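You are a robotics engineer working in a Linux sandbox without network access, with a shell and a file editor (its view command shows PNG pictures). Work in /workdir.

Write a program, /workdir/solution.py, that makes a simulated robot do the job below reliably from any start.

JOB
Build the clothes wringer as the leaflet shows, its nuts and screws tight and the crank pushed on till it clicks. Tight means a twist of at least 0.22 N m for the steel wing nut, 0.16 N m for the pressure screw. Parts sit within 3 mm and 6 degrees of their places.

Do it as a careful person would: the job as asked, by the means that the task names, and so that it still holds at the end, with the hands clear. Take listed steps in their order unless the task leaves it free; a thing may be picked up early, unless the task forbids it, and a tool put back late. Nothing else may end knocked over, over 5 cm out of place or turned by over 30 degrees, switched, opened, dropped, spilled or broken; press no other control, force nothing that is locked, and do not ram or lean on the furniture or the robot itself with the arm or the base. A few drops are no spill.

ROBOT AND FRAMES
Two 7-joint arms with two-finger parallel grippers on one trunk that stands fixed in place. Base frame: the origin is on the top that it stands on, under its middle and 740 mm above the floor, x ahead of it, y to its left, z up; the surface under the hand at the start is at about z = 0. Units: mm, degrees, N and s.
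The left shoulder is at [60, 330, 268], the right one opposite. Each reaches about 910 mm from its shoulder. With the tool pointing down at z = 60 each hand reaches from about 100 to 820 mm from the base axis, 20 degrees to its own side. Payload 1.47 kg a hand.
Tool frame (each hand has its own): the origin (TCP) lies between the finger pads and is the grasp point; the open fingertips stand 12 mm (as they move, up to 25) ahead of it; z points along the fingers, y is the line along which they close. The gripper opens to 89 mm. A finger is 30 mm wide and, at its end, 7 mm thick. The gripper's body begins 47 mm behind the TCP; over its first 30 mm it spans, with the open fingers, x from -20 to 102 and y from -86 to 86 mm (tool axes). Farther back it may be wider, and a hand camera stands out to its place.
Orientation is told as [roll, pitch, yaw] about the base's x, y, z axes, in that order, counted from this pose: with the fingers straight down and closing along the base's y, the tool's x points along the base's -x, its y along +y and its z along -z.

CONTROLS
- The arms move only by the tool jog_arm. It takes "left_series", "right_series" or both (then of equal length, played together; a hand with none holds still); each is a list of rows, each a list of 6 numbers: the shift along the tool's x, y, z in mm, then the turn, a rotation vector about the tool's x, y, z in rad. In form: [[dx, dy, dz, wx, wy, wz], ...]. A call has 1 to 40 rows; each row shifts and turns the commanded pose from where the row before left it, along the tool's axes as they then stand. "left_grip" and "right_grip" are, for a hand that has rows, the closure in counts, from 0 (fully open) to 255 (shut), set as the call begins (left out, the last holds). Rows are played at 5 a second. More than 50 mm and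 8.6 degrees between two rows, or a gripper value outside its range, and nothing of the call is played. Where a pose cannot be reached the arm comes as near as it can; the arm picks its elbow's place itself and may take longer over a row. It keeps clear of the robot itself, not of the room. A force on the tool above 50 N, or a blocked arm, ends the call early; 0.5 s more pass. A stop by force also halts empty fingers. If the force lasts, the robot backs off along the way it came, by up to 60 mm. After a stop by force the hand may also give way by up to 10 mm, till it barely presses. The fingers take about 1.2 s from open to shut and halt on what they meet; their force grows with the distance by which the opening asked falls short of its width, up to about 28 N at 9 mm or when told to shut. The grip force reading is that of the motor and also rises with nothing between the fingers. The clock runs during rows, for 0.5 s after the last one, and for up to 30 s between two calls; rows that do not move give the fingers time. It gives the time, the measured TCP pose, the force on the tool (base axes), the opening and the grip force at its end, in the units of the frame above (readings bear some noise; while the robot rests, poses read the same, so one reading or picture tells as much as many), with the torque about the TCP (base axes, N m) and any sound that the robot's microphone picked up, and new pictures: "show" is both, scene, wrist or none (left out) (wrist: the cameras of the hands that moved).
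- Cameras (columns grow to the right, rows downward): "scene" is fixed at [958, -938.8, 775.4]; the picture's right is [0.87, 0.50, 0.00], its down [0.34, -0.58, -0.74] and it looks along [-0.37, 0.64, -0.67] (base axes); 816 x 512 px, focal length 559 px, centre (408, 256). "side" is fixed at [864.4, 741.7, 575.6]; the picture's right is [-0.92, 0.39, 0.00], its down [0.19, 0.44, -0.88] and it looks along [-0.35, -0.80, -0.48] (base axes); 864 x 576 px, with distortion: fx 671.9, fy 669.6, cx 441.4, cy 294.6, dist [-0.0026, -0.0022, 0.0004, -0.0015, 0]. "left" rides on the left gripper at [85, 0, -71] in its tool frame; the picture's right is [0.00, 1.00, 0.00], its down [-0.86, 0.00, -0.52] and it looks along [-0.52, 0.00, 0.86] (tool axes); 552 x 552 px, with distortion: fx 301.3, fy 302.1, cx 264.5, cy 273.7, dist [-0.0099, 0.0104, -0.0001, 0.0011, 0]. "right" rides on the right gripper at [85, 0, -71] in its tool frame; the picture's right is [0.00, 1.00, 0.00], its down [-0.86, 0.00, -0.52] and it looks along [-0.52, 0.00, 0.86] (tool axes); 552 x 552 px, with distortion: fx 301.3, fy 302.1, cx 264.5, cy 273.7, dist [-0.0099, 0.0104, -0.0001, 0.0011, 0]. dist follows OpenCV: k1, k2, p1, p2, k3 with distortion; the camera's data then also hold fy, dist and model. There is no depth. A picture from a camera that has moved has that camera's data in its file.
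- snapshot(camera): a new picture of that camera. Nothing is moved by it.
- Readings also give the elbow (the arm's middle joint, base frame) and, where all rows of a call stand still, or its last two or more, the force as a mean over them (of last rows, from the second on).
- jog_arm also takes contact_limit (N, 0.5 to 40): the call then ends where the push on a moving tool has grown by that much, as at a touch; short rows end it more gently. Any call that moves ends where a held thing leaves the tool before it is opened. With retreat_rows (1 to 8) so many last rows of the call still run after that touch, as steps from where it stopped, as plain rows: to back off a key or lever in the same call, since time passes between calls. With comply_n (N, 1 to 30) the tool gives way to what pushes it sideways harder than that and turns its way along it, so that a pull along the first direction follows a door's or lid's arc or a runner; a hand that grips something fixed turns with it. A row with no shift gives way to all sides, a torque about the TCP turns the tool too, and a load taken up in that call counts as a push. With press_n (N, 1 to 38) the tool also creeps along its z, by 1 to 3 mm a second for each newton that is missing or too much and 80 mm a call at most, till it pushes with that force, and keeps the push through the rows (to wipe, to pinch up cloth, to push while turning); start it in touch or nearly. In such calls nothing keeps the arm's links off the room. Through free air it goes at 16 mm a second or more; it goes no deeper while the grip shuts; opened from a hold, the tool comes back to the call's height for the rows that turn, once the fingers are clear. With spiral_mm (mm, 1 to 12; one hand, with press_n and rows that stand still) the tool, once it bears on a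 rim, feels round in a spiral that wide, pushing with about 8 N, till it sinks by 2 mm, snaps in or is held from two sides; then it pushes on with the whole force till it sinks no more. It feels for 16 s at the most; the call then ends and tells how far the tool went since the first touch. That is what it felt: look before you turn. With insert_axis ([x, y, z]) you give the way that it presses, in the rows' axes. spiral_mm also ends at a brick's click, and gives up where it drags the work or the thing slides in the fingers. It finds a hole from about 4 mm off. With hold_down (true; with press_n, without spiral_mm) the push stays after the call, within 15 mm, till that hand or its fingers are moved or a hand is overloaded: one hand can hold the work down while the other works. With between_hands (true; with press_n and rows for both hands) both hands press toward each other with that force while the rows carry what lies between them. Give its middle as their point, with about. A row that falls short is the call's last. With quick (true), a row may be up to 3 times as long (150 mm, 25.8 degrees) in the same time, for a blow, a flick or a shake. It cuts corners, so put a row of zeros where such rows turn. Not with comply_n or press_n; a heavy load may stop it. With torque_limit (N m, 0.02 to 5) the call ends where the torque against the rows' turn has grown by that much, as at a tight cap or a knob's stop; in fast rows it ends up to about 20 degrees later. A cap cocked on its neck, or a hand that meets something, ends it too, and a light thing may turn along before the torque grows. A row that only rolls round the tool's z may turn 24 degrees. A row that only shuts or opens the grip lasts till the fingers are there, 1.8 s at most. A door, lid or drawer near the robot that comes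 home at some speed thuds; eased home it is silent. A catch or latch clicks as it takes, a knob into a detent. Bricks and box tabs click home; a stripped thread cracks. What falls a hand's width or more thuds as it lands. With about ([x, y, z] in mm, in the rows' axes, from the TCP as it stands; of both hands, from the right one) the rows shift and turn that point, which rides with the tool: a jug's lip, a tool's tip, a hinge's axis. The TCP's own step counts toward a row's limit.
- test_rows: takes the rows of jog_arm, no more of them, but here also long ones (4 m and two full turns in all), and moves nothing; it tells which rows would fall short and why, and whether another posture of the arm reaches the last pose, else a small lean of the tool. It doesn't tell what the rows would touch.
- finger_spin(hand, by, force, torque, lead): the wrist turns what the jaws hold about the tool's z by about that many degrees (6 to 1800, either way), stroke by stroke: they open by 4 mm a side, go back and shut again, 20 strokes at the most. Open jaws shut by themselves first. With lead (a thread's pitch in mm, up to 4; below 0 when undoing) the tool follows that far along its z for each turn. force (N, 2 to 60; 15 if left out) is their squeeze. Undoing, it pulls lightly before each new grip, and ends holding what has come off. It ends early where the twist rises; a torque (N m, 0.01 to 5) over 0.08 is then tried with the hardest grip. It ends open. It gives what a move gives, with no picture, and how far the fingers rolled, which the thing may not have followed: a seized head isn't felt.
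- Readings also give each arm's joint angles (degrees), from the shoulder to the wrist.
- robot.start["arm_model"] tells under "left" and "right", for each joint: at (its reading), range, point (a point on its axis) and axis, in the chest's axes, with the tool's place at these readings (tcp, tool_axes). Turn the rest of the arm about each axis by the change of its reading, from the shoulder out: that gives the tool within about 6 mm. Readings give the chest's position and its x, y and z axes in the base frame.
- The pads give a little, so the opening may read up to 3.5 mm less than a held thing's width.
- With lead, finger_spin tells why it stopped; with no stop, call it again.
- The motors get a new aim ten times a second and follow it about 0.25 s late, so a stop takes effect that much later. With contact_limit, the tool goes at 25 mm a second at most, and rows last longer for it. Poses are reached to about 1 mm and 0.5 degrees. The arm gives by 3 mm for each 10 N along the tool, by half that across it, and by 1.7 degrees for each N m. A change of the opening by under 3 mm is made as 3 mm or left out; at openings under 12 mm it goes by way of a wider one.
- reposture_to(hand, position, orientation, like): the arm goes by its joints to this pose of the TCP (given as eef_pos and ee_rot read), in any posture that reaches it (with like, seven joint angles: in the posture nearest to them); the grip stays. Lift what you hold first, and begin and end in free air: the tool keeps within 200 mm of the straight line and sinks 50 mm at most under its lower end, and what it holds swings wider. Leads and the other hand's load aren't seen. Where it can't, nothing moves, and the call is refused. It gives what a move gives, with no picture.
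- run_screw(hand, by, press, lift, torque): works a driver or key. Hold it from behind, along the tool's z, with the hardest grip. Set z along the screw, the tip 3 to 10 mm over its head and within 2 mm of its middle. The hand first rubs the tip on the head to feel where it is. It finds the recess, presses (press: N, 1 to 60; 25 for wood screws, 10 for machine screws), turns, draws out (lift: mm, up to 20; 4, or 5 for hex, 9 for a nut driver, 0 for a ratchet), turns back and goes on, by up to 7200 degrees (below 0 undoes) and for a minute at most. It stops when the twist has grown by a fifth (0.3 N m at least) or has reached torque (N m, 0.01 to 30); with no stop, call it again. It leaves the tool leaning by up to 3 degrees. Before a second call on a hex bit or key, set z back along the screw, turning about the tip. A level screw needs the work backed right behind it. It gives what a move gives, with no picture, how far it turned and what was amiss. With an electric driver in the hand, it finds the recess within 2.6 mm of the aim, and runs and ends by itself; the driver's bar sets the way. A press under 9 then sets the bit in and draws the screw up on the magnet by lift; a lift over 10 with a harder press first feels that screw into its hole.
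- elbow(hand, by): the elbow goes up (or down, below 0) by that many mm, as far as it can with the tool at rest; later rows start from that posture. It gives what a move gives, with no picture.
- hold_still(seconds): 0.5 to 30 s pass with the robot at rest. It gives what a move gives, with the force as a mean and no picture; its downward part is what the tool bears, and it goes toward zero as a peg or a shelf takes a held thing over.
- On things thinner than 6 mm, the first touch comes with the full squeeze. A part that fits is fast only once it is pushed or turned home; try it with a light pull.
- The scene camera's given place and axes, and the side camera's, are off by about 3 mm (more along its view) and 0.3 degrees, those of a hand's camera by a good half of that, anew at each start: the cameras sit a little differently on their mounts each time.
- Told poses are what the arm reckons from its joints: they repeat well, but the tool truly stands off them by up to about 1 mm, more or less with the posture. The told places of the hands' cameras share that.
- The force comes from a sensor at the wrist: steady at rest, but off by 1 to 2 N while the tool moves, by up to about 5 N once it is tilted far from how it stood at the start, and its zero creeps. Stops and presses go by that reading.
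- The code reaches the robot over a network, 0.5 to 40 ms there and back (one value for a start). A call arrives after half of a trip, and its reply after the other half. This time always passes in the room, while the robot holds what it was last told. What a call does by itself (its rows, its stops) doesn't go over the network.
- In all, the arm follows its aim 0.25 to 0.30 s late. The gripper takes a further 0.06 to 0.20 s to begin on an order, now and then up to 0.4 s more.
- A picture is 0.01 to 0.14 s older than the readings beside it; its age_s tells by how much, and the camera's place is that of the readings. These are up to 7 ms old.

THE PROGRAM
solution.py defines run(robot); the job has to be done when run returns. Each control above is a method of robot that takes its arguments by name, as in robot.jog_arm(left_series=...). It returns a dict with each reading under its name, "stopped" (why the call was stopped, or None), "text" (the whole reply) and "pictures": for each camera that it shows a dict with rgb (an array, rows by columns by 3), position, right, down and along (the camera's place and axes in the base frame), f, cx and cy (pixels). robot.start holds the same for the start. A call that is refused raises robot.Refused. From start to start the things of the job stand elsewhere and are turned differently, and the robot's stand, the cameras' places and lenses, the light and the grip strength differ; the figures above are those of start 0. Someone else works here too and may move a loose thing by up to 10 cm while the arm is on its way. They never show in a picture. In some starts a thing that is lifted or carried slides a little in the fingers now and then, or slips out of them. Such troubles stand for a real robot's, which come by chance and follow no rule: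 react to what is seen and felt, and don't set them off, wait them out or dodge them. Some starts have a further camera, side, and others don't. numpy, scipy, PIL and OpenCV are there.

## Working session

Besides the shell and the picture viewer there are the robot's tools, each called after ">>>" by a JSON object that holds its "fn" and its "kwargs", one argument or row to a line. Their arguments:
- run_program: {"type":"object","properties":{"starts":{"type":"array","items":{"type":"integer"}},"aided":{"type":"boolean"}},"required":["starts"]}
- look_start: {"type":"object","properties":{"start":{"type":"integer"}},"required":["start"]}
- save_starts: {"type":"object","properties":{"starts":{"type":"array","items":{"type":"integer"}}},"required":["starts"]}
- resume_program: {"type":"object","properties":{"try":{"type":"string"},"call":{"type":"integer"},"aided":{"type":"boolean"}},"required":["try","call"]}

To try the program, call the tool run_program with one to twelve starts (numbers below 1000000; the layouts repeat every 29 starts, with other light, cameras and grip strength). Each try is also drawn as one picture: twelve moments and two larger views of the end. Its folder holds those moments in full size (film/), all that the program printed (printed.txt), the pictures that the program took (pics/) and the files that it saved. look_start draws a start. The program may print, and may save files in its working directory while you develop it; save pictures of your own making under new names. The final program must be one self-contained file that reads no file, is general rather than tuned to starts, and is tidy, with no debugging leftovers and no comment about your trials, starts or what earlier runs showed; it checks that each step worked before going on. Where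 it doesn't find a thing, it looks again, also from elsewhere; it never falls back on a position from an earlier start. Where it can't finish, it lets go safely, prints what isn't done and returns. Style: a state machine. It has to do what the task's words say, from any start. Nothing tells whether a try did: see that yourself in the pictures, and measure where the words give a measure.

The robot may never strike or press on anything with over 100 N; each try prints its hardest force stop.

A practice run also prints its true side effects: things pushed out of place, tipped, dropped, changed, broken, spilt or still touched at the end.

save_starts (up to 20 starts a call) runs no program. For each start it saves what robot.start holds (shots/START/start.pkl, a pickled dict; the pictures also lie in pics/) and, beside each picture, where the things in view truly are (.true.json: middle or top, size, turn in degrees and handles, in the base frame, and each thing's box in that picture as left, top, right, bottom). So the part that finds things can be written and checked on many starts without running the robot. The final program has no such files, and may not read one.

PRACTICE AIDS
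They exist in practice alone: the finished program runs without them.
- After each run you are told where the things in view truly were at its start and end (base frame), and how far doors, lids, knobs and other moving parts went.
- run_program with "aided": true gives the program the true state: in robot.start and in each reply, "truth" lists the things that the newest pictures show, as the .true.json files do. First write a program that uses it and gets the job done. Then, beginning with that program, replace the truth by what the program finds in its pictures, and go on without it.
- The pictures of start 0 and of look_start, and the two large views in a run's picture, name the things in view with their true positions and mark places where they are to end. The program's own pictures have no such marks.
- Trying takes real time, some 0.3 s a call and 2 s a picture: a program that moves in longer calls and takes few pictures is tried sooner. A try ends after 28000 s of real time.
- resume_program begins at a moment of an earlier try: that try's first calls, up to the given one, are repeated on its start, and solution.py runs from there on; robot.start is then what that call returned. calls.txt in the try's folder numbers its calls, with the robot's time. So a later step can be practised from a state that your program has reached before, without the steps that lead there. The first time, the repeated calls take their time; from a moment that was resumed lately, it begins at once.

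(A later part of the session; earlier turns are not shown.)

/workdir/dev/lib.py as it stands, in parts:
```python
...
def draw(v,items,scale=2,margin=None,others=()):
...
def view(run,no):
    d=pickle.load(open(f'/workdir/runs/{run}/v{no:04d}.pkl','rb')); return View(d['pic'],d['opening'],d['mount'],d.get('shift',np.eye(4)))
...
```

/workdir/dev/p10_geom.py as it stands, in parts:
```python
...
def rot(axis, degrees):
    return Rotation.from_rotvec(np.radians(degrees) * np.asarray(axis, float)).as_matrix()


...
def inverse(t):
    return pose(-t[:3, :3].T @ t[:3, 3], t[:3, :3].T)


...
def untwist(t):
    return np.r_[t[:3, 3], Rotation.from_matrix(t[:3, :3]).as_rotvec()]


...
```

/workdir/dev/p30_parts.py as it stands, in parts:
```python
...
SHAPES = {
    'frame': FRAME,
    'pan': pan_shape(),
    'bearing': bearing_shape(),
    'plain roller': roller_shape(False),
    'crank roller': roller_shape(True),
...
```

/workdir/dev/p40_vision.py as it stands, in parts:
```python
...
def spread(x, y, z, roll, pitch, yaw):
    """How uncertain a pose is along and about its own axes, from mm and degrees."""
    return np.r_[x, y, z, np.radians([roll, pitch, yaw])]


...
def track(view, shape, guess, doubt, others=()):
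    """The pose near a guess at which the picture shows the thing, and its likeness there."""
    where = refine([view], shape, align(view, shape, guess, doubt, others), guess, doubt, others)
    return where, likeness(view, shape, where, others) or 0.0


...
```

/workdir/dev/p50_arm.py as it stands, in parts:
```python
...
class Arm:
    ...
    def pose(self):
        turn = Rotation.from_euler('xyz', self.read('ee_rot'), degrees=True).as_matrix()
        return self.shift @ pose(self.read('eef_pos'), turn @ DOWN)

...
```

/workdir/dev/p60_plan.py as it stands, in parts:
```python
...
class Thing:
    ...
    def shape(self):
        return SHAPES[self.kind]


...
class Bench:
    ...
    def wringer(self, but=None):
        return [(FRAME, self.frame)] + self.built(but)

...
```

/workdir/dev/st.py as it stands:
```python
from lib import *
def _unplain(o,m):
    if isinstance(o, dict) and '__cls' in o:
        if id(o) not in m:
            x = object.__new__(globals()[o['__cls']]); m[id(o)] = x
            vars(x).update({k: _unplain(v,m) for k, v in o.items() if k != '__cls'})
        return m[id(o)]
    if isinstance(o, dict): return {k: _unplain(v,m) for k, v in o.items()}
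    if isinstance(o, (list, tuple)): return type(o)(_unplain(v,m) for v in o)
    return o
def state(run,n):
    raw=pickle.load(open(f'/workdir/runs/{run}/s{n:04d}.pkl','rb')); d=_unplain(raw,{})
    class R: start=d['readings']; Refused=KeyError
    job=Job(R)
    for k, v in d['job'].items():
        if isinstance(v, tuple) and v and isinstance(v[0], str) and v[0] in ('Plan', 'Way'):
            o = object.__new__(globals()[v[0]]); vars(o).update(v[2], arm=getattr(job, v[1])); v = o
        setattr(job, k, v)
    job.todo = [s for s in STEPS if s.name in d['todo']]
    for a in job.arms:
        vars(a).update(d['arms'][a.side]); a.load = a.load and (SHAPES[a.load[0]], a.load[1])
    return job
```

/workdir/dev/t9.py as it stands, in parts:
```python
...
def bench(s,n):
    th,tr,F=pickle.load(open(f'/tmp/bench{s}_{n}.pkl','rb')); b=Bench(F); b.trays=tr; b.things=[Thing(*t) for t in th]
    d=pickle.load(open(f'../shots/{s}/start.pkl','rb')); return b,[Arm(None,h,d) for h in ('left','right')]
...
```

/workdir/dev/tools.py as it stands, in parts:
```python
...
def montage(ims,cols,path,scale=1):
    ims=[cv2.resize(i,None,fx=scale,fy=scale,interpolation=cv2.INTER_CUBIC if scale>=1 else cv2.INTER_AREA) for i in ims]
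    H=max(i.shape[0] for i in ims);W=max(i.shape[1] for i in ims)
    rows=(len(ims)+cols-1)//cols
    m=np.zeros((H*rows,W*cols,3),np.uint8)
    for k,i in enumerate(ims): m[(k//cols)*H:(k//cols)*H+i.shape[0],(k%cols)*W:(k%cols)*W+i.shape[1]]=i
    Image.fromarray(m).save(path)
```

View /workdir/pics/m.png

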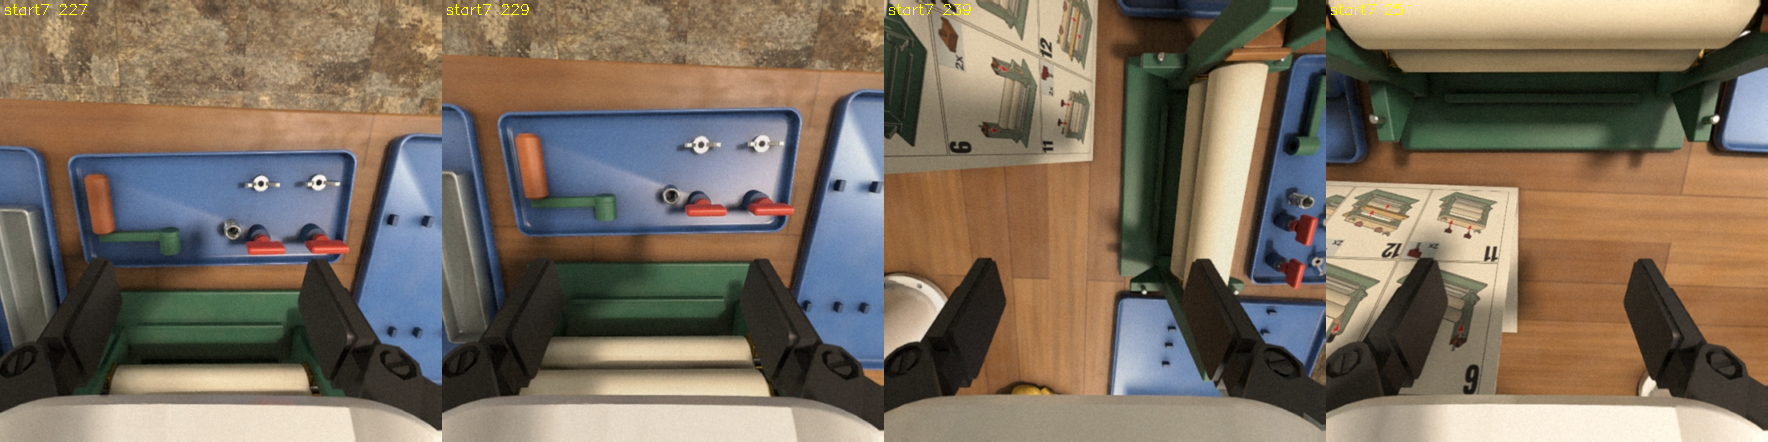

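```bash
cd /workdir/runs; for s in 6 5; do echo == $s; grep -vE 'CONTACT|^    fit' 012_start$s/log.txt | cut -c1-190 | awk '/choose: crank $/{f=1} f' | sed -E 's/ want \[[^]]*\]//; s/array//g; s/ +/ /g' | head -75; done
```

```text
== 6
[134 t=237 r=860] choose: crank 
[134 t=237 r=860] approach: crank ('right', ([ 0. , 18.72, 22.1 ]), 1.1, 24.0, 0.0, True, 74)
[138 t=242 r=878] take: crank 
[141 t=248 r=898] carry: crank (11.0, ([ 0.3 , -0.3 , -1.2 , -0.01, 0.04, 0.01]))
 t256 h 14.4/15.0 off [-0.2 0.1 -0. ] F [ 0.1 -0.2 -0.3] T [ 0.03 -0.03 0.04] 
 t258 h 13.3/13.8 off [-0.1 -0.2 -0. ] F [-0.1 -0.3 -0.2] T [ 0.05 -0.03 0.03] 
 t259 h 12.5/12.6 off [-0.4 0. -0. ] F [-0.2 -0.2 -0.2] T [ 0.02 -0.02 0.03] 
[148 t=259 r=942] insert: crank 
 t261 h 6.4/6.6 off [ 0.5 0.1 -0. ] F [-0.1 0.2 0.1] T [-0. -0.01 -0. ] 
 t262 h 3.5/4.6 off [ 0.1 -0.2 -0. ] F [0.7 0.6 0.1] T [ 0.04 -0.04 0.11] 
 STOP t264 h -0.1/-0.0 off [-0.2 0.3 -0. ] F [1. 0.4 0.5] T [ 0.01 -0.01 0.04] 
 t266 h -1.8/-1.3 off [ 0.1 0.4 -0. ] F [ 0.3 0.1 -0.2] T [ 0.03 -0.04 0.02] 
[152 t=266 r=974] let_go: crank 
[154 t=269 r=984] press_crank: crank 
 squeeze [0 0] [(([188.2, -1.2, 110. ]), ([-0.3, 0.2, -0.2])), (([-152.7, 1.3, 105.1]), ([-0.3, -0.4, -0.1]))]
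 squeeze [0.8 1. ] [(([175.2, -1. , 109.8]), ([ 0.1, 0. , -0.3])), (([-129.5, 0.8, 105.7]), ([-2.6, 1.1, -0.2]))]
 squeeze [0.8 0.5] [(([174.9, -1.5, 109.8]), ([ 2.3, 0.6, -0.2])), (([-129.5, 0.9, 105.7]), ([-3.8, 0.4, -0.7]))]
 squeeze [0.8 0.7] [(([174.8, -1.7, 110.2]), ([3.9, 0.8, 0. ])), (([-129.4, 0.8, 105.7]), ([-5.3, 1.3, -0.7]))]
 squeeze [0.9 0.7] [(([174.6, -1.8, 110.2]), ([ 3.8, 0.7, -0. ])), (([-129.5, 0.8, 105.7]), ([-6.4, 0.2, -1.1]))]
 squeeze [0.9 0.5] [(([174.5, -2. , 110.2]), ([5.1, 0.6, 0.1])), (([-129.5, 0.8, 105.7]), ([-8.1, 1.1, -1.1]))]
 squeeze [0.8 0.4] [(([174.1, -2. , 110.2]), ([5.1, 0.5, 0. ])), (([-129.5, 0.8, 105.7]), ([-8.1, 1.1, -1.1]))]
 squeeze [0.8 0.4] [(([169.3, -0.1, 110.8]), ([4. , 0.3, 0.1])), (([-129.5, 0.8, 105.7]), ([-8.1, 1.1, -1.1]))]
 squeeze [0.8 0.3] [(([169.3, -1.1, 110.2]), ([ 0.6, 0.3, -0.4])), (([-129.5, 0.8, 105.8]), ([-10.7, 1.1, -1.5]))]
 squeeze [ 0.8 -0.8] [(([169.1, -1. , 110.3]), ([ 1.2, -0.4, -0.4])), (([-129.5, 0.8, 105.7]), ([-8.2, 1.3, -1.2]))]
 squeeze [ 0.8 -0.2] [(([169. , -1.2, 110.3]), ([ 3.2, 0.4, -0.1])), (([-129.5, 0.8, 105.7]), ([-8.2, 1.3, -1.2]))]
 squeeze [0.8 0.1] [(([168.8, -1.3, 110.3]), ([4.4, 0.3, 0.1])), (([-129.5, 0.8, 105.7]), ([-8.2, 1.3, -1.2]))]
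 squeeze [0.8 0.3] [(([168.8, -1.4, 110.3]), ([4.3, 0.2, 0. ])), (([-129.5, 0.8, 105.7]), ([-8.2, 1.3, -1.2]))]
 squeeze [0.8 0.3] [(([168.5, -1.6, 110.2]), ([6.8, 1.7, 0.9])), (([-129.5, 0.8, 105.7]), ([-8.2, 1.3, -1.2]))]
 squeeze [0.8 0.7] [(([168.4, -1.9, 110.3]), ([7.9, 1.6, 1. ])), (([-129.5, 0.8, 105.8]), ([-10.7, 1.1, -1.6]))]
 squeeze [0.8 0.5] [(([168.4, -2.1, 110.3]), ([8.9, 1.2, 1. ])), (([-129.5, 0.8, 105.8]), ([-10.8, 1.1, -1.6]))]
 squeeze [0.8 0.6] [(([168.3, -2.2, 110.3]), ([8.8, 0.9, 0.8])), (([-129.4, 0.6, 105.8]), ([-12.5, 2.4, -1.4]))]
 squeeze [0.8 0.3] [(([168.5, -2.3, 110.2]), ([9.9, 0.7, 0.8])), (([-129.4, 0.8, 105.8]), ([-13.3, 1.2, -2. ]))]
 squeeze [0.8 0.4] [(([168.3, -2.7, 110.2]), ([12.2, 2.1, 1.7])), (([-129.4, 0.8, 105.8]), ([-13.5, 1. , -2.1]))]
 squeeze [0.8 0.7] [(([168.3, -2.9, 110.2]), ([13.2, 1.9, 1.8])), (([-129.4, 0.7, 105.8]), ([-15.2, 2. , -2. ]))]
 squeeze [0.8 0.6] [(([168.3, -2.9, 110.2]), ([13.3, 1.9, 1.7])), (([-129.4, 0.7, 105.8]), ([-15.1, 2. , -2.1]))]
 squeeze [0.8 0.6] [(([168.1, -3.1, 110.5]), ([16. , 3.8, 2.7])), (([-129.5, 0.7, 105.7]), ([-17.8, 1.9, -2.4]))]
 squeeze [0.8 0.6] [(([168.1, -3.1, 110.4]), ([17. , 3.7, 2.9])), (([-129.5, 0.7, 105.7]), ([-17.8, 1.9, -2.4]))]
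 squeeze [0.8 0.8] [(([168.1, -3.1, 110.4]), ([17. , 3.5, 2.8])), (([-129.4, 0.7, 105.8]), ([-20.4, 1.6, -3. ]))]
 squeeze [0.8 0.4] [(([168.1, -3.2, 110.4]), ([19.5, 5.2, 3.7])), (([-129.4, 0.7, 105.8]), ([-20.5, 1.6, -3. ]))]
 squeeze [0.8 0.8] [(([168.1, -3.2, 110.4]), ([20.5, 4.9, 3.7])), (([-129.3, 0. , 105.7]), ([-22.6, 3.5, -2. ]))]
 squeeze [0.8 0.6] [(([168. , -3.2, 110.4]), ([22. , 6.8, 4.7])), (([-129.3, 0. , 105.8]), ([-23. , 0.8, -3.9]))]
 squeeze [0.8 0.8] [(([167.9, -3.3, 110.3]), ([23.1, 6.6, 4.7])), (([-129.3, -0.1, 105.7]), ([-24.8, 2.2, -3.6]))]
 #188 jog_arm ['heard: snap']
 squeeze [0.8 0.7] [(([167.2, -3. , 110.6]), ([23.1, 6.8, 5. ])), (([-129.3, 0. , 105.8]), ([-25.7, 0.8, -4.3]))]
 squeeze [0.8 0.5] [(([167.2, -3. , 110.7]), ([24.5, 8.5, 5.8])), (([-129.3, -0.1, 105.8]), ([-27.4, 1.9, -4.3]))]
 squeeze [0.8 0.4] [(([167.2, -3. , 110.7]), ([25.6, 8.5, 6. ])), (([-129.3, -0.1, 105.8]), ([-27.5, 1.9, -4.3]))]
 squeeze [-2. -2.] [(([167.2, -3. , 110.6]), ([23.1, 6.7, 4.9])), (([-129.3, -0. , 105.7]), ([-25.2, 1.6, -4.1]))]
 squeeze [-2. -2.] [(([167.2, -2.9, 110.7]), ([19.6, 5.4, 4. ])), (([-129.3, -0. , 105.8]), ([-20.5, 1.1, -3.7]))]
 squeeze [-2. -2.] [(([167.3, -2.9, 110.8]), ([16.1, 4.1, 3. ])), (([-129.3, -0. , 105.8]), ([-16.3, -0.1, -3.5]))]
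 squeeze [-2. -2.] [(([167.3, -2.9, 110.8]), ([13.6, 2.4, 2. ])), (([-129.3, 0.1, 105.9]), ([-13.2, 0.3, -2.8]))]
 squeeze [-2. -2.] [(([167.4, -2.9, 110.7]), ([10.1, 1. , 1. ])), (([-129.4, 0.2, 105.8]), ([-9. , -0.6, -2.5]))]
 squeeze [-1.8 -1.5] [(([167.4, -2.9, 110.7]), ([ 7.5, -0.6, 0.2])), (([-129.3, 0.2, 105.8]), ([-6.3, -0.4, -2. ]))]
 squeeze [-1.3 -1. ] [(([167.5, -2.5, 110.5]), ([ 4.6, -1.3, -0.2])), (([-129.3, 0.4, 105.7]), ([-4.5, -1.6, -2.1]))]
 squeeze [-10 -10] [(([173.9, -1.3, 110.7]), ([-0.3, -0.1, -0.3])), (([-137.5, 1.1, 106. ]), ([-0.3, -0.2, -0.5]))]
 squeeze [-10 -10] [(([184.7, -1. , 110.6]), ([-0.1, 0.2, -0.2])), (([-147.5, 1. , 105.8]), ([-0.4, -0.1, -0.8]))]
Setback: the crank does not click
[202 t=342 r=1352] recover: crank 
[204 t=344 r=1357] search: crank 
[208 t=353 r=1375] choose: crank 
[208 t=353 r=1375] search: crank 
[215 t=365 r=1402] choose: crank 
[215 t=365 r=1402] search: crank 
[217 t=368 r=1411] choose: crank 
[217 t=368 r=1411] search: crank 
[220 t=374 r=1425] choose: crank 
[220 t=374 r=1425] search: crank 
[223 t=382 r=1444] choose: crank 
[223 t=382 r=1444] search: crank 
[225 t=386 r=1456] choose: crank 
[225 t=386 r=1456] search: crank 
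[227 t=391 r=1471] choose: crank 
[227 t=391 r=1471] search: crank 
[229 t=398 r=1491] choose: crank 
[229 t=398 r=1491] search: crank 
[232 t=405 r=1513] choose: crank 
== 5
[121 t=228 r=835] choose: crank 
[121 t=228 r=836] approach: crank ('right', ([ 0. , 19.59, 22.24]), 1.1, 24.0, 0.0, False, 0)
[125 t=233 r=852] take: crank 
[128 t=238 r=872] carry: crank (11.1, ([ 0.4 , 0.3 , -1.4 , -0.05, 0.07, 0.02]))
 t248 h 26.2/26.4 off [0.3 0. 0. ] F [0. 0.2 0.2] T [-0. 0.05 0.03] 
 t249 h 24.5/25.2 off [0.3 0.1 0. ] F [-0. 0.1 0.2] T [0.02 0.01 0.01] 
 t250 h 23.5/24.0 off [-0.4 -0.5 0. ] F [0.4 0. 0.2] T [0.03 0.06 0.05] 
[137 t=250 r=920] insert: crank 
 t253 h 17.2/18.0 off [-0. -0. 0.] F [-0. 0. -0.3] T [ 0.03 0. -0. ] 
 t254 h 3.9/4.5 off [0.5 0.3 0. ] F [-0.1 0.1 -0.1] T [0.04 0.02 0.01] 
 STOP t256 h -0.4/-0.4 off [0.1 0.2 0. ] F [ 0.2 -0. 1.6] T [0.03 0.03 0.02] 
 t257 h -0.4/-1.6 off [0.1 0.1 0. ] F [-0.9 0.8 3.8] T [-0.01 0.05 -0. ] 
[141 t=257 r=947] let_go: crank 
[143 t=260 r=957] choose: crank 
[143 t=260 r=957] approach: crank ('right', ([ 0. , 19.59, 22.24]), 1.1, 24.0, 0.0, True, 74)
 elbow {'hand': 'right', 'by': 34.952209752702174} -> [236.0, -402.0, 497.0]
[148 t=270 r=985] take: crank 
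[151 t=275 r=1003] carry: crank (11.1, ([ 0. , 0.4 , -1.4 , -0.06, 0.01, -0.01]))
 elbow {'hand': 'right', 'by': 57.87451812544998} -> [56.1, -270.1, 559.8]
 t286 h 15.5/15.0 off [-0.6 0.3 -0. ] F [ 0.2 -0.1 -0.3] T [-0.01 0. -0.02] 
 t287 h 14.6/13.8 off [ 0. -0.4 -0. ] F [ 0.1 0.1 -0.2] T [-0. -0.01 -0.06] 
 t288 h 13.3/12.6 off [ 0.1 0.3 -0. ] F [ 0. 0. -0.2] T [-0. 0.01 -0.07] 
[159 t=288 r=1061] insert: crank 
 STOP t290 h 8.9/8.6 off [-0.6 -0.5 -0. ] F [-0.6 -1.3 -1.5] T [ 0. 0.03 -0.08] 
 t292 h 9.3/7.7 off [-1. -0.3 -0. ] F [-0.6 -0.4 -0.1] T [-0.03 0.02 -0.08] 
 t293 h 9.3/6.7 off [ 0.2 -0.9 -0. ] F [-0.7 -0.7 2.3] T [-0.08 -0.01 -0.05] 
[162 t=293 r=1086] try_beside: crank 
 t294 h 14.4/13.8 off [ 0.4 -0.3 -0. ] F [ 0.1 -0.1 -0.1] T [-0. -0.01 -0.04] 
 t295 h 15.4/13.7 off [-0.2 0.5 -0. ] F [ 0. 0. -0.3] T [-0.01 -0.01 -0.07] 
 t296 h 13.4/12.5 off [-1.3 0.1 -0. ] F [-0.1 0.3 -0.2] T [-0.01 0. -0.11] 
 t298 h 12.9/11.3 off [-0.6 0.1 -0. ] F [ 0.1 0.3 -0.1] T [-0.01 0.01 -0.09] 
[167 t=298 r=1109] insert: crank 
 t300 h 7.8/6.3 off [-1. -0.1 -0. ] F [-0.2 -0.2 0. ] T [-0.02 0.01 -0.11] 
 t301 h 5.9/4.3 off [-1. -0.2 -0. ] F [-0.3 -0.8 0.7] T [-0.05 0. -0.08] 
 STOP t302 h 4.4/4.3 off [-1.2 -0.3 -0. ] F [-0.7 -1.6 0. ] T [-0.03 0.02 -0.09] 
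 t303 h 4.4/3.2 off [-1.2 -0.3 -0. ] F [ 0. -3.7 1. ] T [-0.11 0.01 -0.16] 
 STOP t305 h 2.4/2.0 off [-1.4 0.1 -0. ] F [-0.2 -1.9 0.4] T [-0.07 0.07 -0.1 ] 
 t306 h 2.4/1.2 off [-1.3 0.1 -0. ] F [-0.1 -1.3 0.1] T [-0.04 0.03 -0.1 ] 
 t307 h 0.7/0.0 off [-1.5 -0.9 -0. ] F [-0.1 0.2 -0.2] T [ 0.01 -0.01 -0.07] 
[174 t=307 r=1164] let_go: crank 
[176 t=310 r=1175] press_crank: crank 
 squeeze [0 0] [(([190.8, 1.1, 109.5]), ([-0.5, -0.1, -0. ])), (([-152.4, 0.1, 103.5]), ([ 0.6, -0.2, -0.3]))]
 squeeze [0.8 0.7] [(([173.2, 1.5, 109.6]), ([-0.4, 0.1, -0.2])), (([-129.8, 0.2, 104.2]), ([-0.3, -0.3, -0.4]))]
 squeeze [0.8 0.7] [(([172.3, 0.7, 109.6]), ([-0.2, 0.2, -0. ])), (([-129.8, 0.1, 104.2]), ([-2.5, 0.1, -0.5]))]
 squeeze [0.8 0.4] [(([172. , 1.2, 109.7]), ([ 0.9, -0.4, 0.1])), (([-129.8, 0.1, 104.2]), ([-2.5, 0.1, -0.5]))]
 squeeze [0.8 0.6] [(([171. , 1.3, 109.9]), ([ 0.7, -0.1, 0.8])), (([-129.7, -0.1, 104.2]), ([-4.7, 0.2, -0.7]))]
 squeeze [0.8 0.2] [(([170.8, 1.1, 109.9]), ([2. , 0.4, 1.1])), (([-129.7, -0.1, 104.2]), ([-5. , 0.2, -0.7]))]
 squeeze [0.8 0.3] [(([170.7, 1.1, 109.9]), ([2.1, 0.3, 1. ])), (([-129.7, -0.1, 104.2]), ([-5. , 0.2, -0.7]))]
 squeeze [0.8 0.3] [(([170.5, 1.1, 109.9]), ([3.3, 0.2, 1.2])), (([-129.7, -0.1, 104.2]), ([-5. , 0.3, -0.8]))]
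 squeeze [0.8 0.6] [(([170.4, 0.9, 110.1]), ([4.6, 1.2, 1.8])), (([-129.7, -0.1, 104.2]), ([-7.2, 0.7, -0.9]))]
 squeeze [0.8 0.4] [(([169.9, 0.9, 110. ]), ([5.4, 0.7, 1.5])), (([-129.7, -0.1, 104.2]), ([-7.5, 0.8, -0.9]))]
 squeeze [0.8 0.5] [(([169.5, 0.5, 110. ]), ([5.7, 0.7, 1.6])), (([-129.7, -0.1, 104.2]), ([-7.5, 0.8, -1. ]))]
 squeeze [0.8 0.5] [(([168.9, 0.1, 109.8]), ([7. , 1.4, 2. ])), (([-129.8, -0. , 104.2]), ([-8.4, -0.2, -1.5]))]
 squeeze [0.8 0.6] [(([168.6, 0.2, 109.8]), ([6.8, 0.2, 1.4])), (([-129.8, -0.1, 104.2]), ([-10. , 1.3, -1.2]))]
 squeeze [0.8 0.3] [(([168.1, -0.2, 109.9]), ([7.6, 1.1, 1.8])), (([-129.8, -0.1, 104.2]), ([-10. , 1.3, -1.2]))]
 squeeze [0.8 0.4] [(([168.1, -0.4, 109.9]), ([9.5, 1.2, 2.1])), (([-129.7, -0.2, 104.2]), ([-11.2, 1.3, -1.2]))]
 squeeze [0.8 0.5] [(([168.1, -0.4, 109.9]), ([9.4, 1.1, 2.1])), (([-129.7, -0.2, 104.2]), ([-12.3, 1.3, -1.5]))]
 squeeze [0.8 0.3] [(([167.9, -0.6, 109.9]), ([12.2, 2.2, 2.9])), (([-129.7, -0.2, 104.2]), ([-12.3, 1.3, -1.5]))]
 squeeze [0.8 0.8] [(([167.9, -0.7, 110. ]), ([13.3, 1.9, 2.9])), (([-129.7, -0.3, 104.3]), ([-14.8, 1.7, -1.6]))]
 squeeze [0.8 0.6] [(([167.8, -0.7, 110. ]), ([14.8, 3.3, 3.7])), (([-129.7, -0.3, 104.3]), ([-14.9, 1.8, -1.6]))]
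 squeeze [0.8 0.8] [(([167.8, -0.7, 109.9]), ([16. , 3. , 3.8])), (([-129.7, -0.2, 104.2]), ([-16.6, 1.3, -2. ]))]
 squeeze [0.8 0.7] [(([167.7, -0.7, 109.9]), ([17.5, 4.4, 4.6])), (([-129.7, -0.2, 104.2]), ([-17.3, 2.1, -1.9]))]
 #204 jog_arm ['heard: snap']
 squeeze [0.8 0.9] [(([166.8, -0.5, 110.3]), ([18.3, 4. , 4.7])), (([-129.5, -0.6, 104.4]), ([-19.3, 1.6, -0.8]))]
 squeeze [0.8 0.7] [(([166.8, -0.5, 110.2]), ([19.4, 4.8, 6.4])), (([-129.4, -2. , 104.7]), ([-19.8, -1.7, -2.2]))]
 squeeze [0.8 0.8] [(([166.8, -0.5, 110.2]), ([21.3, 6.6, 7.3])), (([-129.4, -2.1, 104.6]), ([-21.3, -0.8, -2.2]))]
 squeeze [0.8 0.8] [(([166.7, -0.6, 110.2]), ([22.2, 6.1, 7.3])), (([-129.3, -1.9, 104.6]), ([-22.5, -1.7, -2.6]))]
 squeeze [0.8 0.8] [(([166.7, -0.6, 110.2]), ([24. , 7.7, 8.2])), (([-129.4, -2.1, 104.5]), ([-23.8, -0.6, -2.3]))]
 squeeze [0.8 0.9] [(([166.7, -0.5, 110.3]), ([24.9, 7.2, 8.1])), (([-129.4, -1.9, 104.6]), ([-25. , -1.7, -2.8]))]
 squeeze [0.8 0.8] [(([166.7, -0.6, 110.2]), ([27.5, 8.2, 9. ])), (([-129.4, -2. , 104.6]), ([-26.3, -0.3, -2.5]))]
 squeeze [0.8 1. ] [(([166.7, -0.6, 110.2]), ([27.5, 8.2, 9. ])), (([-129.4, -2.1, 104.6]), ([-28.7, 0.2, -2.6]))]
 squeeze [0.8 0.6] [(([166.7, -0.7, 110.2]), ([30.2, 9.4, 9.8])), (([-129.3, -2. , 104.6]), ([-29.7, -0.9, -3.2]))]
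 squeeze [0.9 0.9] [(([166.7, -0.7, 110.2]), ([30.2, 9.3, 9.8])), (([-129.3, -2.1, 104.6]), ([-31.2, 0.4, -3. ]))]
 squeeze [-2. -2.] [(([166.7, -0.7, 110.2]), ([27.7, 8.3, 8.9])), (([-129.3, -2. , 104.6]), ([-28.9, 0.3, -2.7]))]
 squeeze [-2. -2.] [(([166.7, -0.7, 110.2]), ([25. , 7.1, 8.1])), (([-129.4, -1.9, 104.6]), ([-25.1, -1.5, -2.9]))]
```

```bash
cd /workdir/runs; for s in 8 26; do echo == $s; grep -vE 'CONTACT|^    fit' 012_start$s/log.txt | cut -c1-190 | awk '/choose: crank $/{f=1} f' | sed -E 's/ want \[[^]]*\]//; s/array//g; s/ +/ /g' | awk '/squeeze/{n++; if(n%4!=2) next} /recover/{exit} 1' ; done; ls 012_start8 012_start8/film | grep -v pkl; cd ../dev; python - <<'E'
from lib import *
import glob
ims=[]
for s in (5,6,8,26):
    f=sorted(glob.glob(f'/workdir/runs/012_start{s}/film/*'))
    print(f[-3:])
E
```

```text
== 8
[122 t=235 r=870] choose: crank 
[122 t=235 r=870] approach: crank ('left', ([ 0. , 46.49, 21.62]), 1.7, 24.0, 0.0, True, 0)
[127 t=246 r=904] take: crank 
[130 t=252 r=923] carry: crank (10.8, ([-0.3 , 0. , -1.3 , -0.01, -0.02, 0.02]))
 t262 h 15.1/15.0 off [0.4 0.1 0. ] F [-0.1 0.1 0.1] T [0.01 0.01 0.01] 
 t263 h 14.2/13.8 off [-0.5 0.1 0. ] F [-0. 0.1 0.2] T [0.02 0. 0.02] 
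 t264 h 13.0/12.6 off [-0.1 -0.3 0. ] F [0. 0.1 0.2] T [ 0.01 -0.02 -0.01] 
[139 t=264 r=973] insert: crank 
 t266 h 6.6/6.6 off [0.1 0.2 0. ] F [-0.4 0.2 0.1] T [ 0.02 0.01 -0.01] 
 t268 h 4.4/4.6 off [ 0.1 -0.1 0. ] F [-0.9 0.2 0.5] T [-0.01 0.01 -0.05] 
 t270 h 0.4/0.0 off [0.1 0.8 0. ] F [-1. 0.1 0.8] T [ 0. 0.01 -0.03] 
[142 t=270 r=999] let_go: crank 
[144 t=273 r=1011] press_crank: crank 
 squeeze [0.8 0.8] [(([164.2, 0.8, 110.6]), ([ 1.7, 0.2, -0.1])), (([-130. , 0.9, 104.4]), ([-2.4, 0.8, -0.7]))]
 squeeze [0.8 0.4] [(([162.7, 0.5, 110.5]), ([ 5.2, 0.1, -0.1])), (([-129.9, 0.7, 104.4]), ([-7.8, 2.6, 1.6]))]
 squeeze [0.8 0.3] [(([161.4, 0.6, 110.7]), ([ 8.4, 0.2, -0.1])), (([-130. , 0.8, 104.4]), ([-10.2, 1.9, 1.7]))]
 squeeze [0.9 0.5] [(([161.4, 0.2, 110.6]), ([14. , 1. , -0.1])), (([-130. , 0.7, 104.4]), ([-14.8, 2.6, 2.4]))]
 squeeze [0.8 0.6] [(([161.4, -0.2, 110.4]), ([19.6, 2.3, 0.4])), (([-129.8, -1.1, 103.6]), ([-20.5, 2.8, 2.9]))]
 squeeze [0.8 0.9] [(([161.4, -0.3, 110.4]), ([25.2, 3.6, 0.9])), (([-129.8, -1.2, 103.5]), ([-25.7, 3. , 3.5]))]
 squeeze [0.9 0.7] [(([161.3, -0.3, 110.4]), ([30.8, 4.8, 1.3])), (([-129.7, -1.2, 103.6]), ([-32.6, 3.3, 4.5]))]
 squeeze [0.8 0.5] [(([161.2, -0.3, 110.4]), ([37.5, 8.2, 2.7])), (([-129.8, -1.3, 103.5]), ([-37.2, 3.9, 5.3]))]
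 squeeze [-2. -2.] [(([161.3, -0.4, 110.4]), ([28. , 5.1, 1.4])), (([-129.9, -1.7, 103.4]), ([-27.3, -0.2, 2. ]))]
 squeeze [-2. -2.] [(([161.4, -0.4, 110.4]), ([14.1, 0.9, -0.1])), (([-129.6, -1.4, 103.5]), ([-10.4, -2.6, -2.4]))]
Setback: the crank does not click
== 26
[115 t=222 r=837] choose: crank 
[115 t=222 r=837] approach: crank ('right', ([ 0. , 46.49, 21.62]), 1.7, 24.0, 0.0, True, 0)
[121 t=233 r=870] take: crank 
[124 t=238 r=889] carry: crank (10.8, ([ 0.6 , 0.4 , -1.1 , -0.06, 0.09, -0.03]))
 t246 h 15.1/15.0 off [-0.7 0.4 -0. ] F [-0.1 -0. 0.1] T [-0. -0.01 0.01] 
 t247 h 13.6/13.8 off [ 0.1 -0.3 -0. ] F [-0.1 -0. 0. ] T [0.01 0. 0.02] 
 t248 h 12.8/12.6 off [ 0.3 0.1 -0. ] F [ 0. -0.1 -0. ] T [-0. -0.01 0.02] 
[131 t=248 r=931] insert: crank 
 STOP t250 h 9.3/8.8 off [-0.6 0.4 -0. ] F [-0.9 -0.3 0.8] T [-0.03 0.01 -0.05] 
 t251 h 9.3/8.1 off [-0.6 0.5 -0. ] F [-0.9 -0.3 0.4] T [-0.01 0.03 -0.04] 
 t252 h 9.1/7.1 off [-0.6 0.1 -0. ] F [-0.4 -0.3 2.4] T [-0.11 -0.01 -0.01] 
[134 t=252 r=949] try_beside: crank 
 t254 h 14.4/13.6 off [ 0.3 -0.6 -0. ] F [-0.1 -0.1 -0. ] T [-0. -0.01 0.01] 
 t255 h 14.3/13.5 off [ 0.6 -0.7 -0. ] F [-0. -0. -0.] T [-0. -0.01 0.02] 
 t256 h 13.3/12.3 off [ 0.5 -0.1 -0. ] F [ 0.1 -0.1 0. ] T [0.01 0.01 0.01] 
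 t258 h 11.8/11.1 off [ 0.8 -0.3 -0. ] F [-0. -0.1 -0.1] T [-0. -0.03 0.01] 
[139 t=258 r=970] insert: crank 
 t259 h 9.3/7.1 off [ 0. -0.6 -0. ] F [-0.6 -0.2 2.3] T [-0.11 -0.03 0.01] 
[140 t=259 r=978] try_beside: crank 
 t261 h 14.4/13.8 off [ 0.8 -0.6 -0. ] F [-0.1 -0. 0. ] T [0.01 0.01 0.02] 
 t262 h 14.1/13.7 off [-1.5 -0.7 -0. ] F [ 0.1 -0.1 -0.1] T [ 0.01 -0. -0.01] 
 t263 h 13.3/12.5 off [-1.4 -0.3 -0. ] F [ 0.1 -0.1 -0. ] T [-0. -0.02 0.01] 
 t264 h 11.9/11.3 off [-2.1 -0.6 -0. ] F [ 0. -0.2 -0. ] T [-0. -0.02 0.03] 
[144 t=264 r=996] insert: crank 
 t266 h 7.3/6.3 off [-1.3 -0.7 -0. ] F [ 0. -0.2 -0.1] T [ 0.01 -0.02 0.03] 
 t267 h 5.2/4.3 off [-1.6 -0.6 -0. ] F [ 0.1 -0.2 -0. ] T [-0. -0.01 0.03] 
 t269 h 0.4/-0.0 off [-1.5 -0. -0. ] F [ 0.1 -0.2 0.1] T [0.01 0.01 0.04] 
[147 t=269 r=1019] let_go: crank 
[149 t=272 r=1032] press_crank: crank 
 squeeze [0.8 0.8] [(([164.8, 0.9, 109.9]), ([ 0.2, -0.4, -0.3])), (([-129.5, -1.8, 104.7]), ([-2.7, -0.2, 0. ]))]
 squeeze [0.8 0.4] [(([161.7, 1.5, 109.5]), ([-0. , -0.3, -0.4])), (([-129.5, -1.9, 104.7]), ([-4.7, 0.9, 0.2]))]
 squeeze [0.8 0.7] [(([160.2, 1. , 110.4]), ([5.1, 0. , 0.4])), (([-129.4, -1.9, 104.7]), ([-6.6, 0.6, -0.3]))]
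 squeeze [0.9 0.4] [(([159.2, 0.9, 110.5]), ([8.9, 1.5, 1.5])), (([-129.4, -1.9, 104.7]), ([-10.7, -0.1, -1.2]))]
 squeeze [0.8 0.8] [(([159.1, 0.9, 110.4]), ([14.5, 4.8, 3.6])), (([-129.5, -2. , 104.7]), ([-14.4, 0.6, -1.3]))]
 squeeze [0.8 0.7] [(([159. , 0.9, 110.4]), ([19.5, 6. , 4.9])), (([-129.4, -2. , 104.7]), ([-20.3, 0.8, -2. ]))]
 squeeze [0.8 1.1] [(([159. , 0.8, 110.3]), ([26.3, 9.2, 7.1])), (([-129.6, -2.3, 104.7]), ([-26.3, 1.1, -2.7]))]
 squeeze [0.9 0.9] [(([158.9, 0.8, 110.4]), ([31.9, 12.4, 9. ])), (([-129.5, -2.4, 104.8]), ([-31.6, 3.4, -2.5]))]
 squeeze [-2. -2.] [(([159. , 0.7, 110.3]), ([22.4, 7.5, 5.8])), (([-129.6, -2.3, 104.8]), ([-24.3, 1.6, -2.5]))]
 squeeze [-2. -2.] [(([159.1, 0.7, 110.4]), ([9. , 1.6, 1.5])), (([-129.6, -2.4, 104.8]), ([-11. , -0.1, -1.5]))]
Setback: the crank does not click
012_start8:
calls.txt
film
film.png
log.txt
pics
printed.txt
solution.py

012_start8/film:
00_0s.png
01_29s.png
02_47s.png
03_72s.png
04_95s.png
05_126s.png
06_150s.png
07_192s.png
08_244s.png
09_306s.png
10_362s.png
11_432s.png
['/workdir/runs/012_start5/film/09_303s.png', '/workdir/runs/012_start5/film/10_381s.png', '/workdir/runs/012_start5/film/11_452s.png']
['/workdir/runs/012_start6/film/09_277s.png', '/workdir/runs/012_start6/film/10_342s.png', '/workdir/runs/012_start6/film/11_418s.png']
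['/workdir/runs/012_start8/film/09_306s.png', '/workdir/runs/012_start8/film/10_362s.png', '/workdir/runs/012_start8/film/11_432s.png']
['/workdir/runs/012_start26/film/09_302s.png', '/workdir/runs/012_start26/film/10_356s.png', '/workdir/runs/012_start26/film/11_424s.png']
```

```bash
cd /workdir/dev; python - <<'E'
from lib import *
import glob
ims=[]
for s in (5,6,8,26):
    f=sorted(glob.glob(f'/workdir/runs/012_start{s}/film/*'))
    for k in (-3,-1):
        im=cv2.imread(f[k])[...,::-1]; print(im.shape)
        h,w=im.shape[:2]; im=im[int(h*.2):int(h*.8),int(w*.3):int(w*.8)].copy(); im=cv2.resize(im,None,fx=440/im.shape[1],fy=440/im.shape[1],interpolation=cv2.INTER_CUBIC); cv2.putText(im,f[k][-22:],(3,14),0,.5,(255,255,0),1); ims.append(im)
montage(ims,4,'/workdir/pics/m.png')
E
cat ../runs/012_start8/printed.txt | tail -20 | cut -c1-1500
```

```text
(400, 640, 3)
(400, 640, 3)
(400, 640, 3)
(400, 640, 3)
(400, 640, 3)
(400, 640, 3)
(400, 640, 3)
(400, 640, 3)
END ('finish', 'crank') calls 220 t 432.1 real 1648
```

View /workdir/pics/m.png

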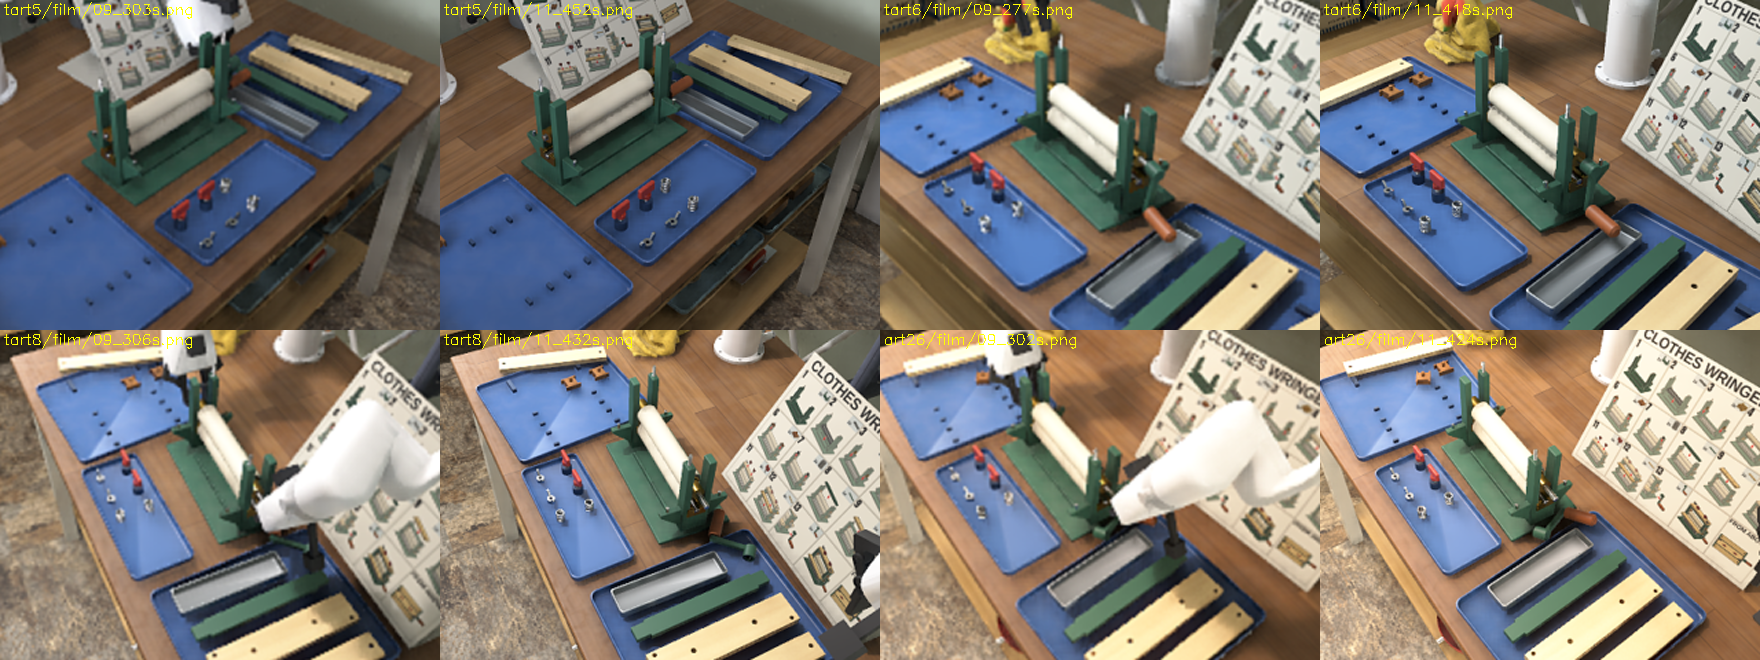

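```bash
cd /workdir/dev; python - <<'E'
from st import *
import glob
ims=[]
for r,n0 in (('012_start6',202),('012_start5',224)):
    ss=sorted(int(f[-8:-4]) for f in glob.glob(f'/workdir/runs/{r}/s*.pkl')); j=state(r,ss[-1]); F=j.bench.frame
    for n in sorted(int(f[-8:-4]) for f in glob.glob(f'/workdir/runs/{r}/v*.pkl')):
        if n<n0: continue
        v=view(r,n); g=F@pose((162,0,110),rot(X,-90))
        w,l=track(v,SHAPES['crank'],g,spread(2,1,1,10,1,1),j.bench.wringer())
        if l>0.15: print(r,n,round(l,2),untwist(inverse(g)@w)*[1,1,1,57.3,57.3,57.3]); ims.append(draw(v,[(SHAPES['crank'],w)],2,30,j.bench.wringer()))
montage(ims[:8],4,'/workdir/pics/m.png')
E
```

```text
012_start6 208 0.61 [-0.56 -0.19 -0.86 -3.69 -0.1   0.91]
012_start6 220 0.58 [-3.46  0.32 -0.85 -2.89  0.59 -0.74]
012_start6 225 0.69 [ 0.19 -0.83  1.03 -3.08  0.65  0.23]
012_start6 232 0.58 [-2.48 -0.36 -0.03 -4.11  0.19  0.31]
012_start5 228 0.61 [-0.84 -0.48 -0.83  3.15 -0.18  0.84]
012_start5 236 0.54 [-3.82 -0.88  2.15  3.35  1.01  0.21]
012_start5 242 0.65 [-0.28 -0.33  0.82  2.14 -0.41  1.47]
012_start5 249 0.56 [-3.83 -0.78  0.03  3.71  0.11  0.18]
```

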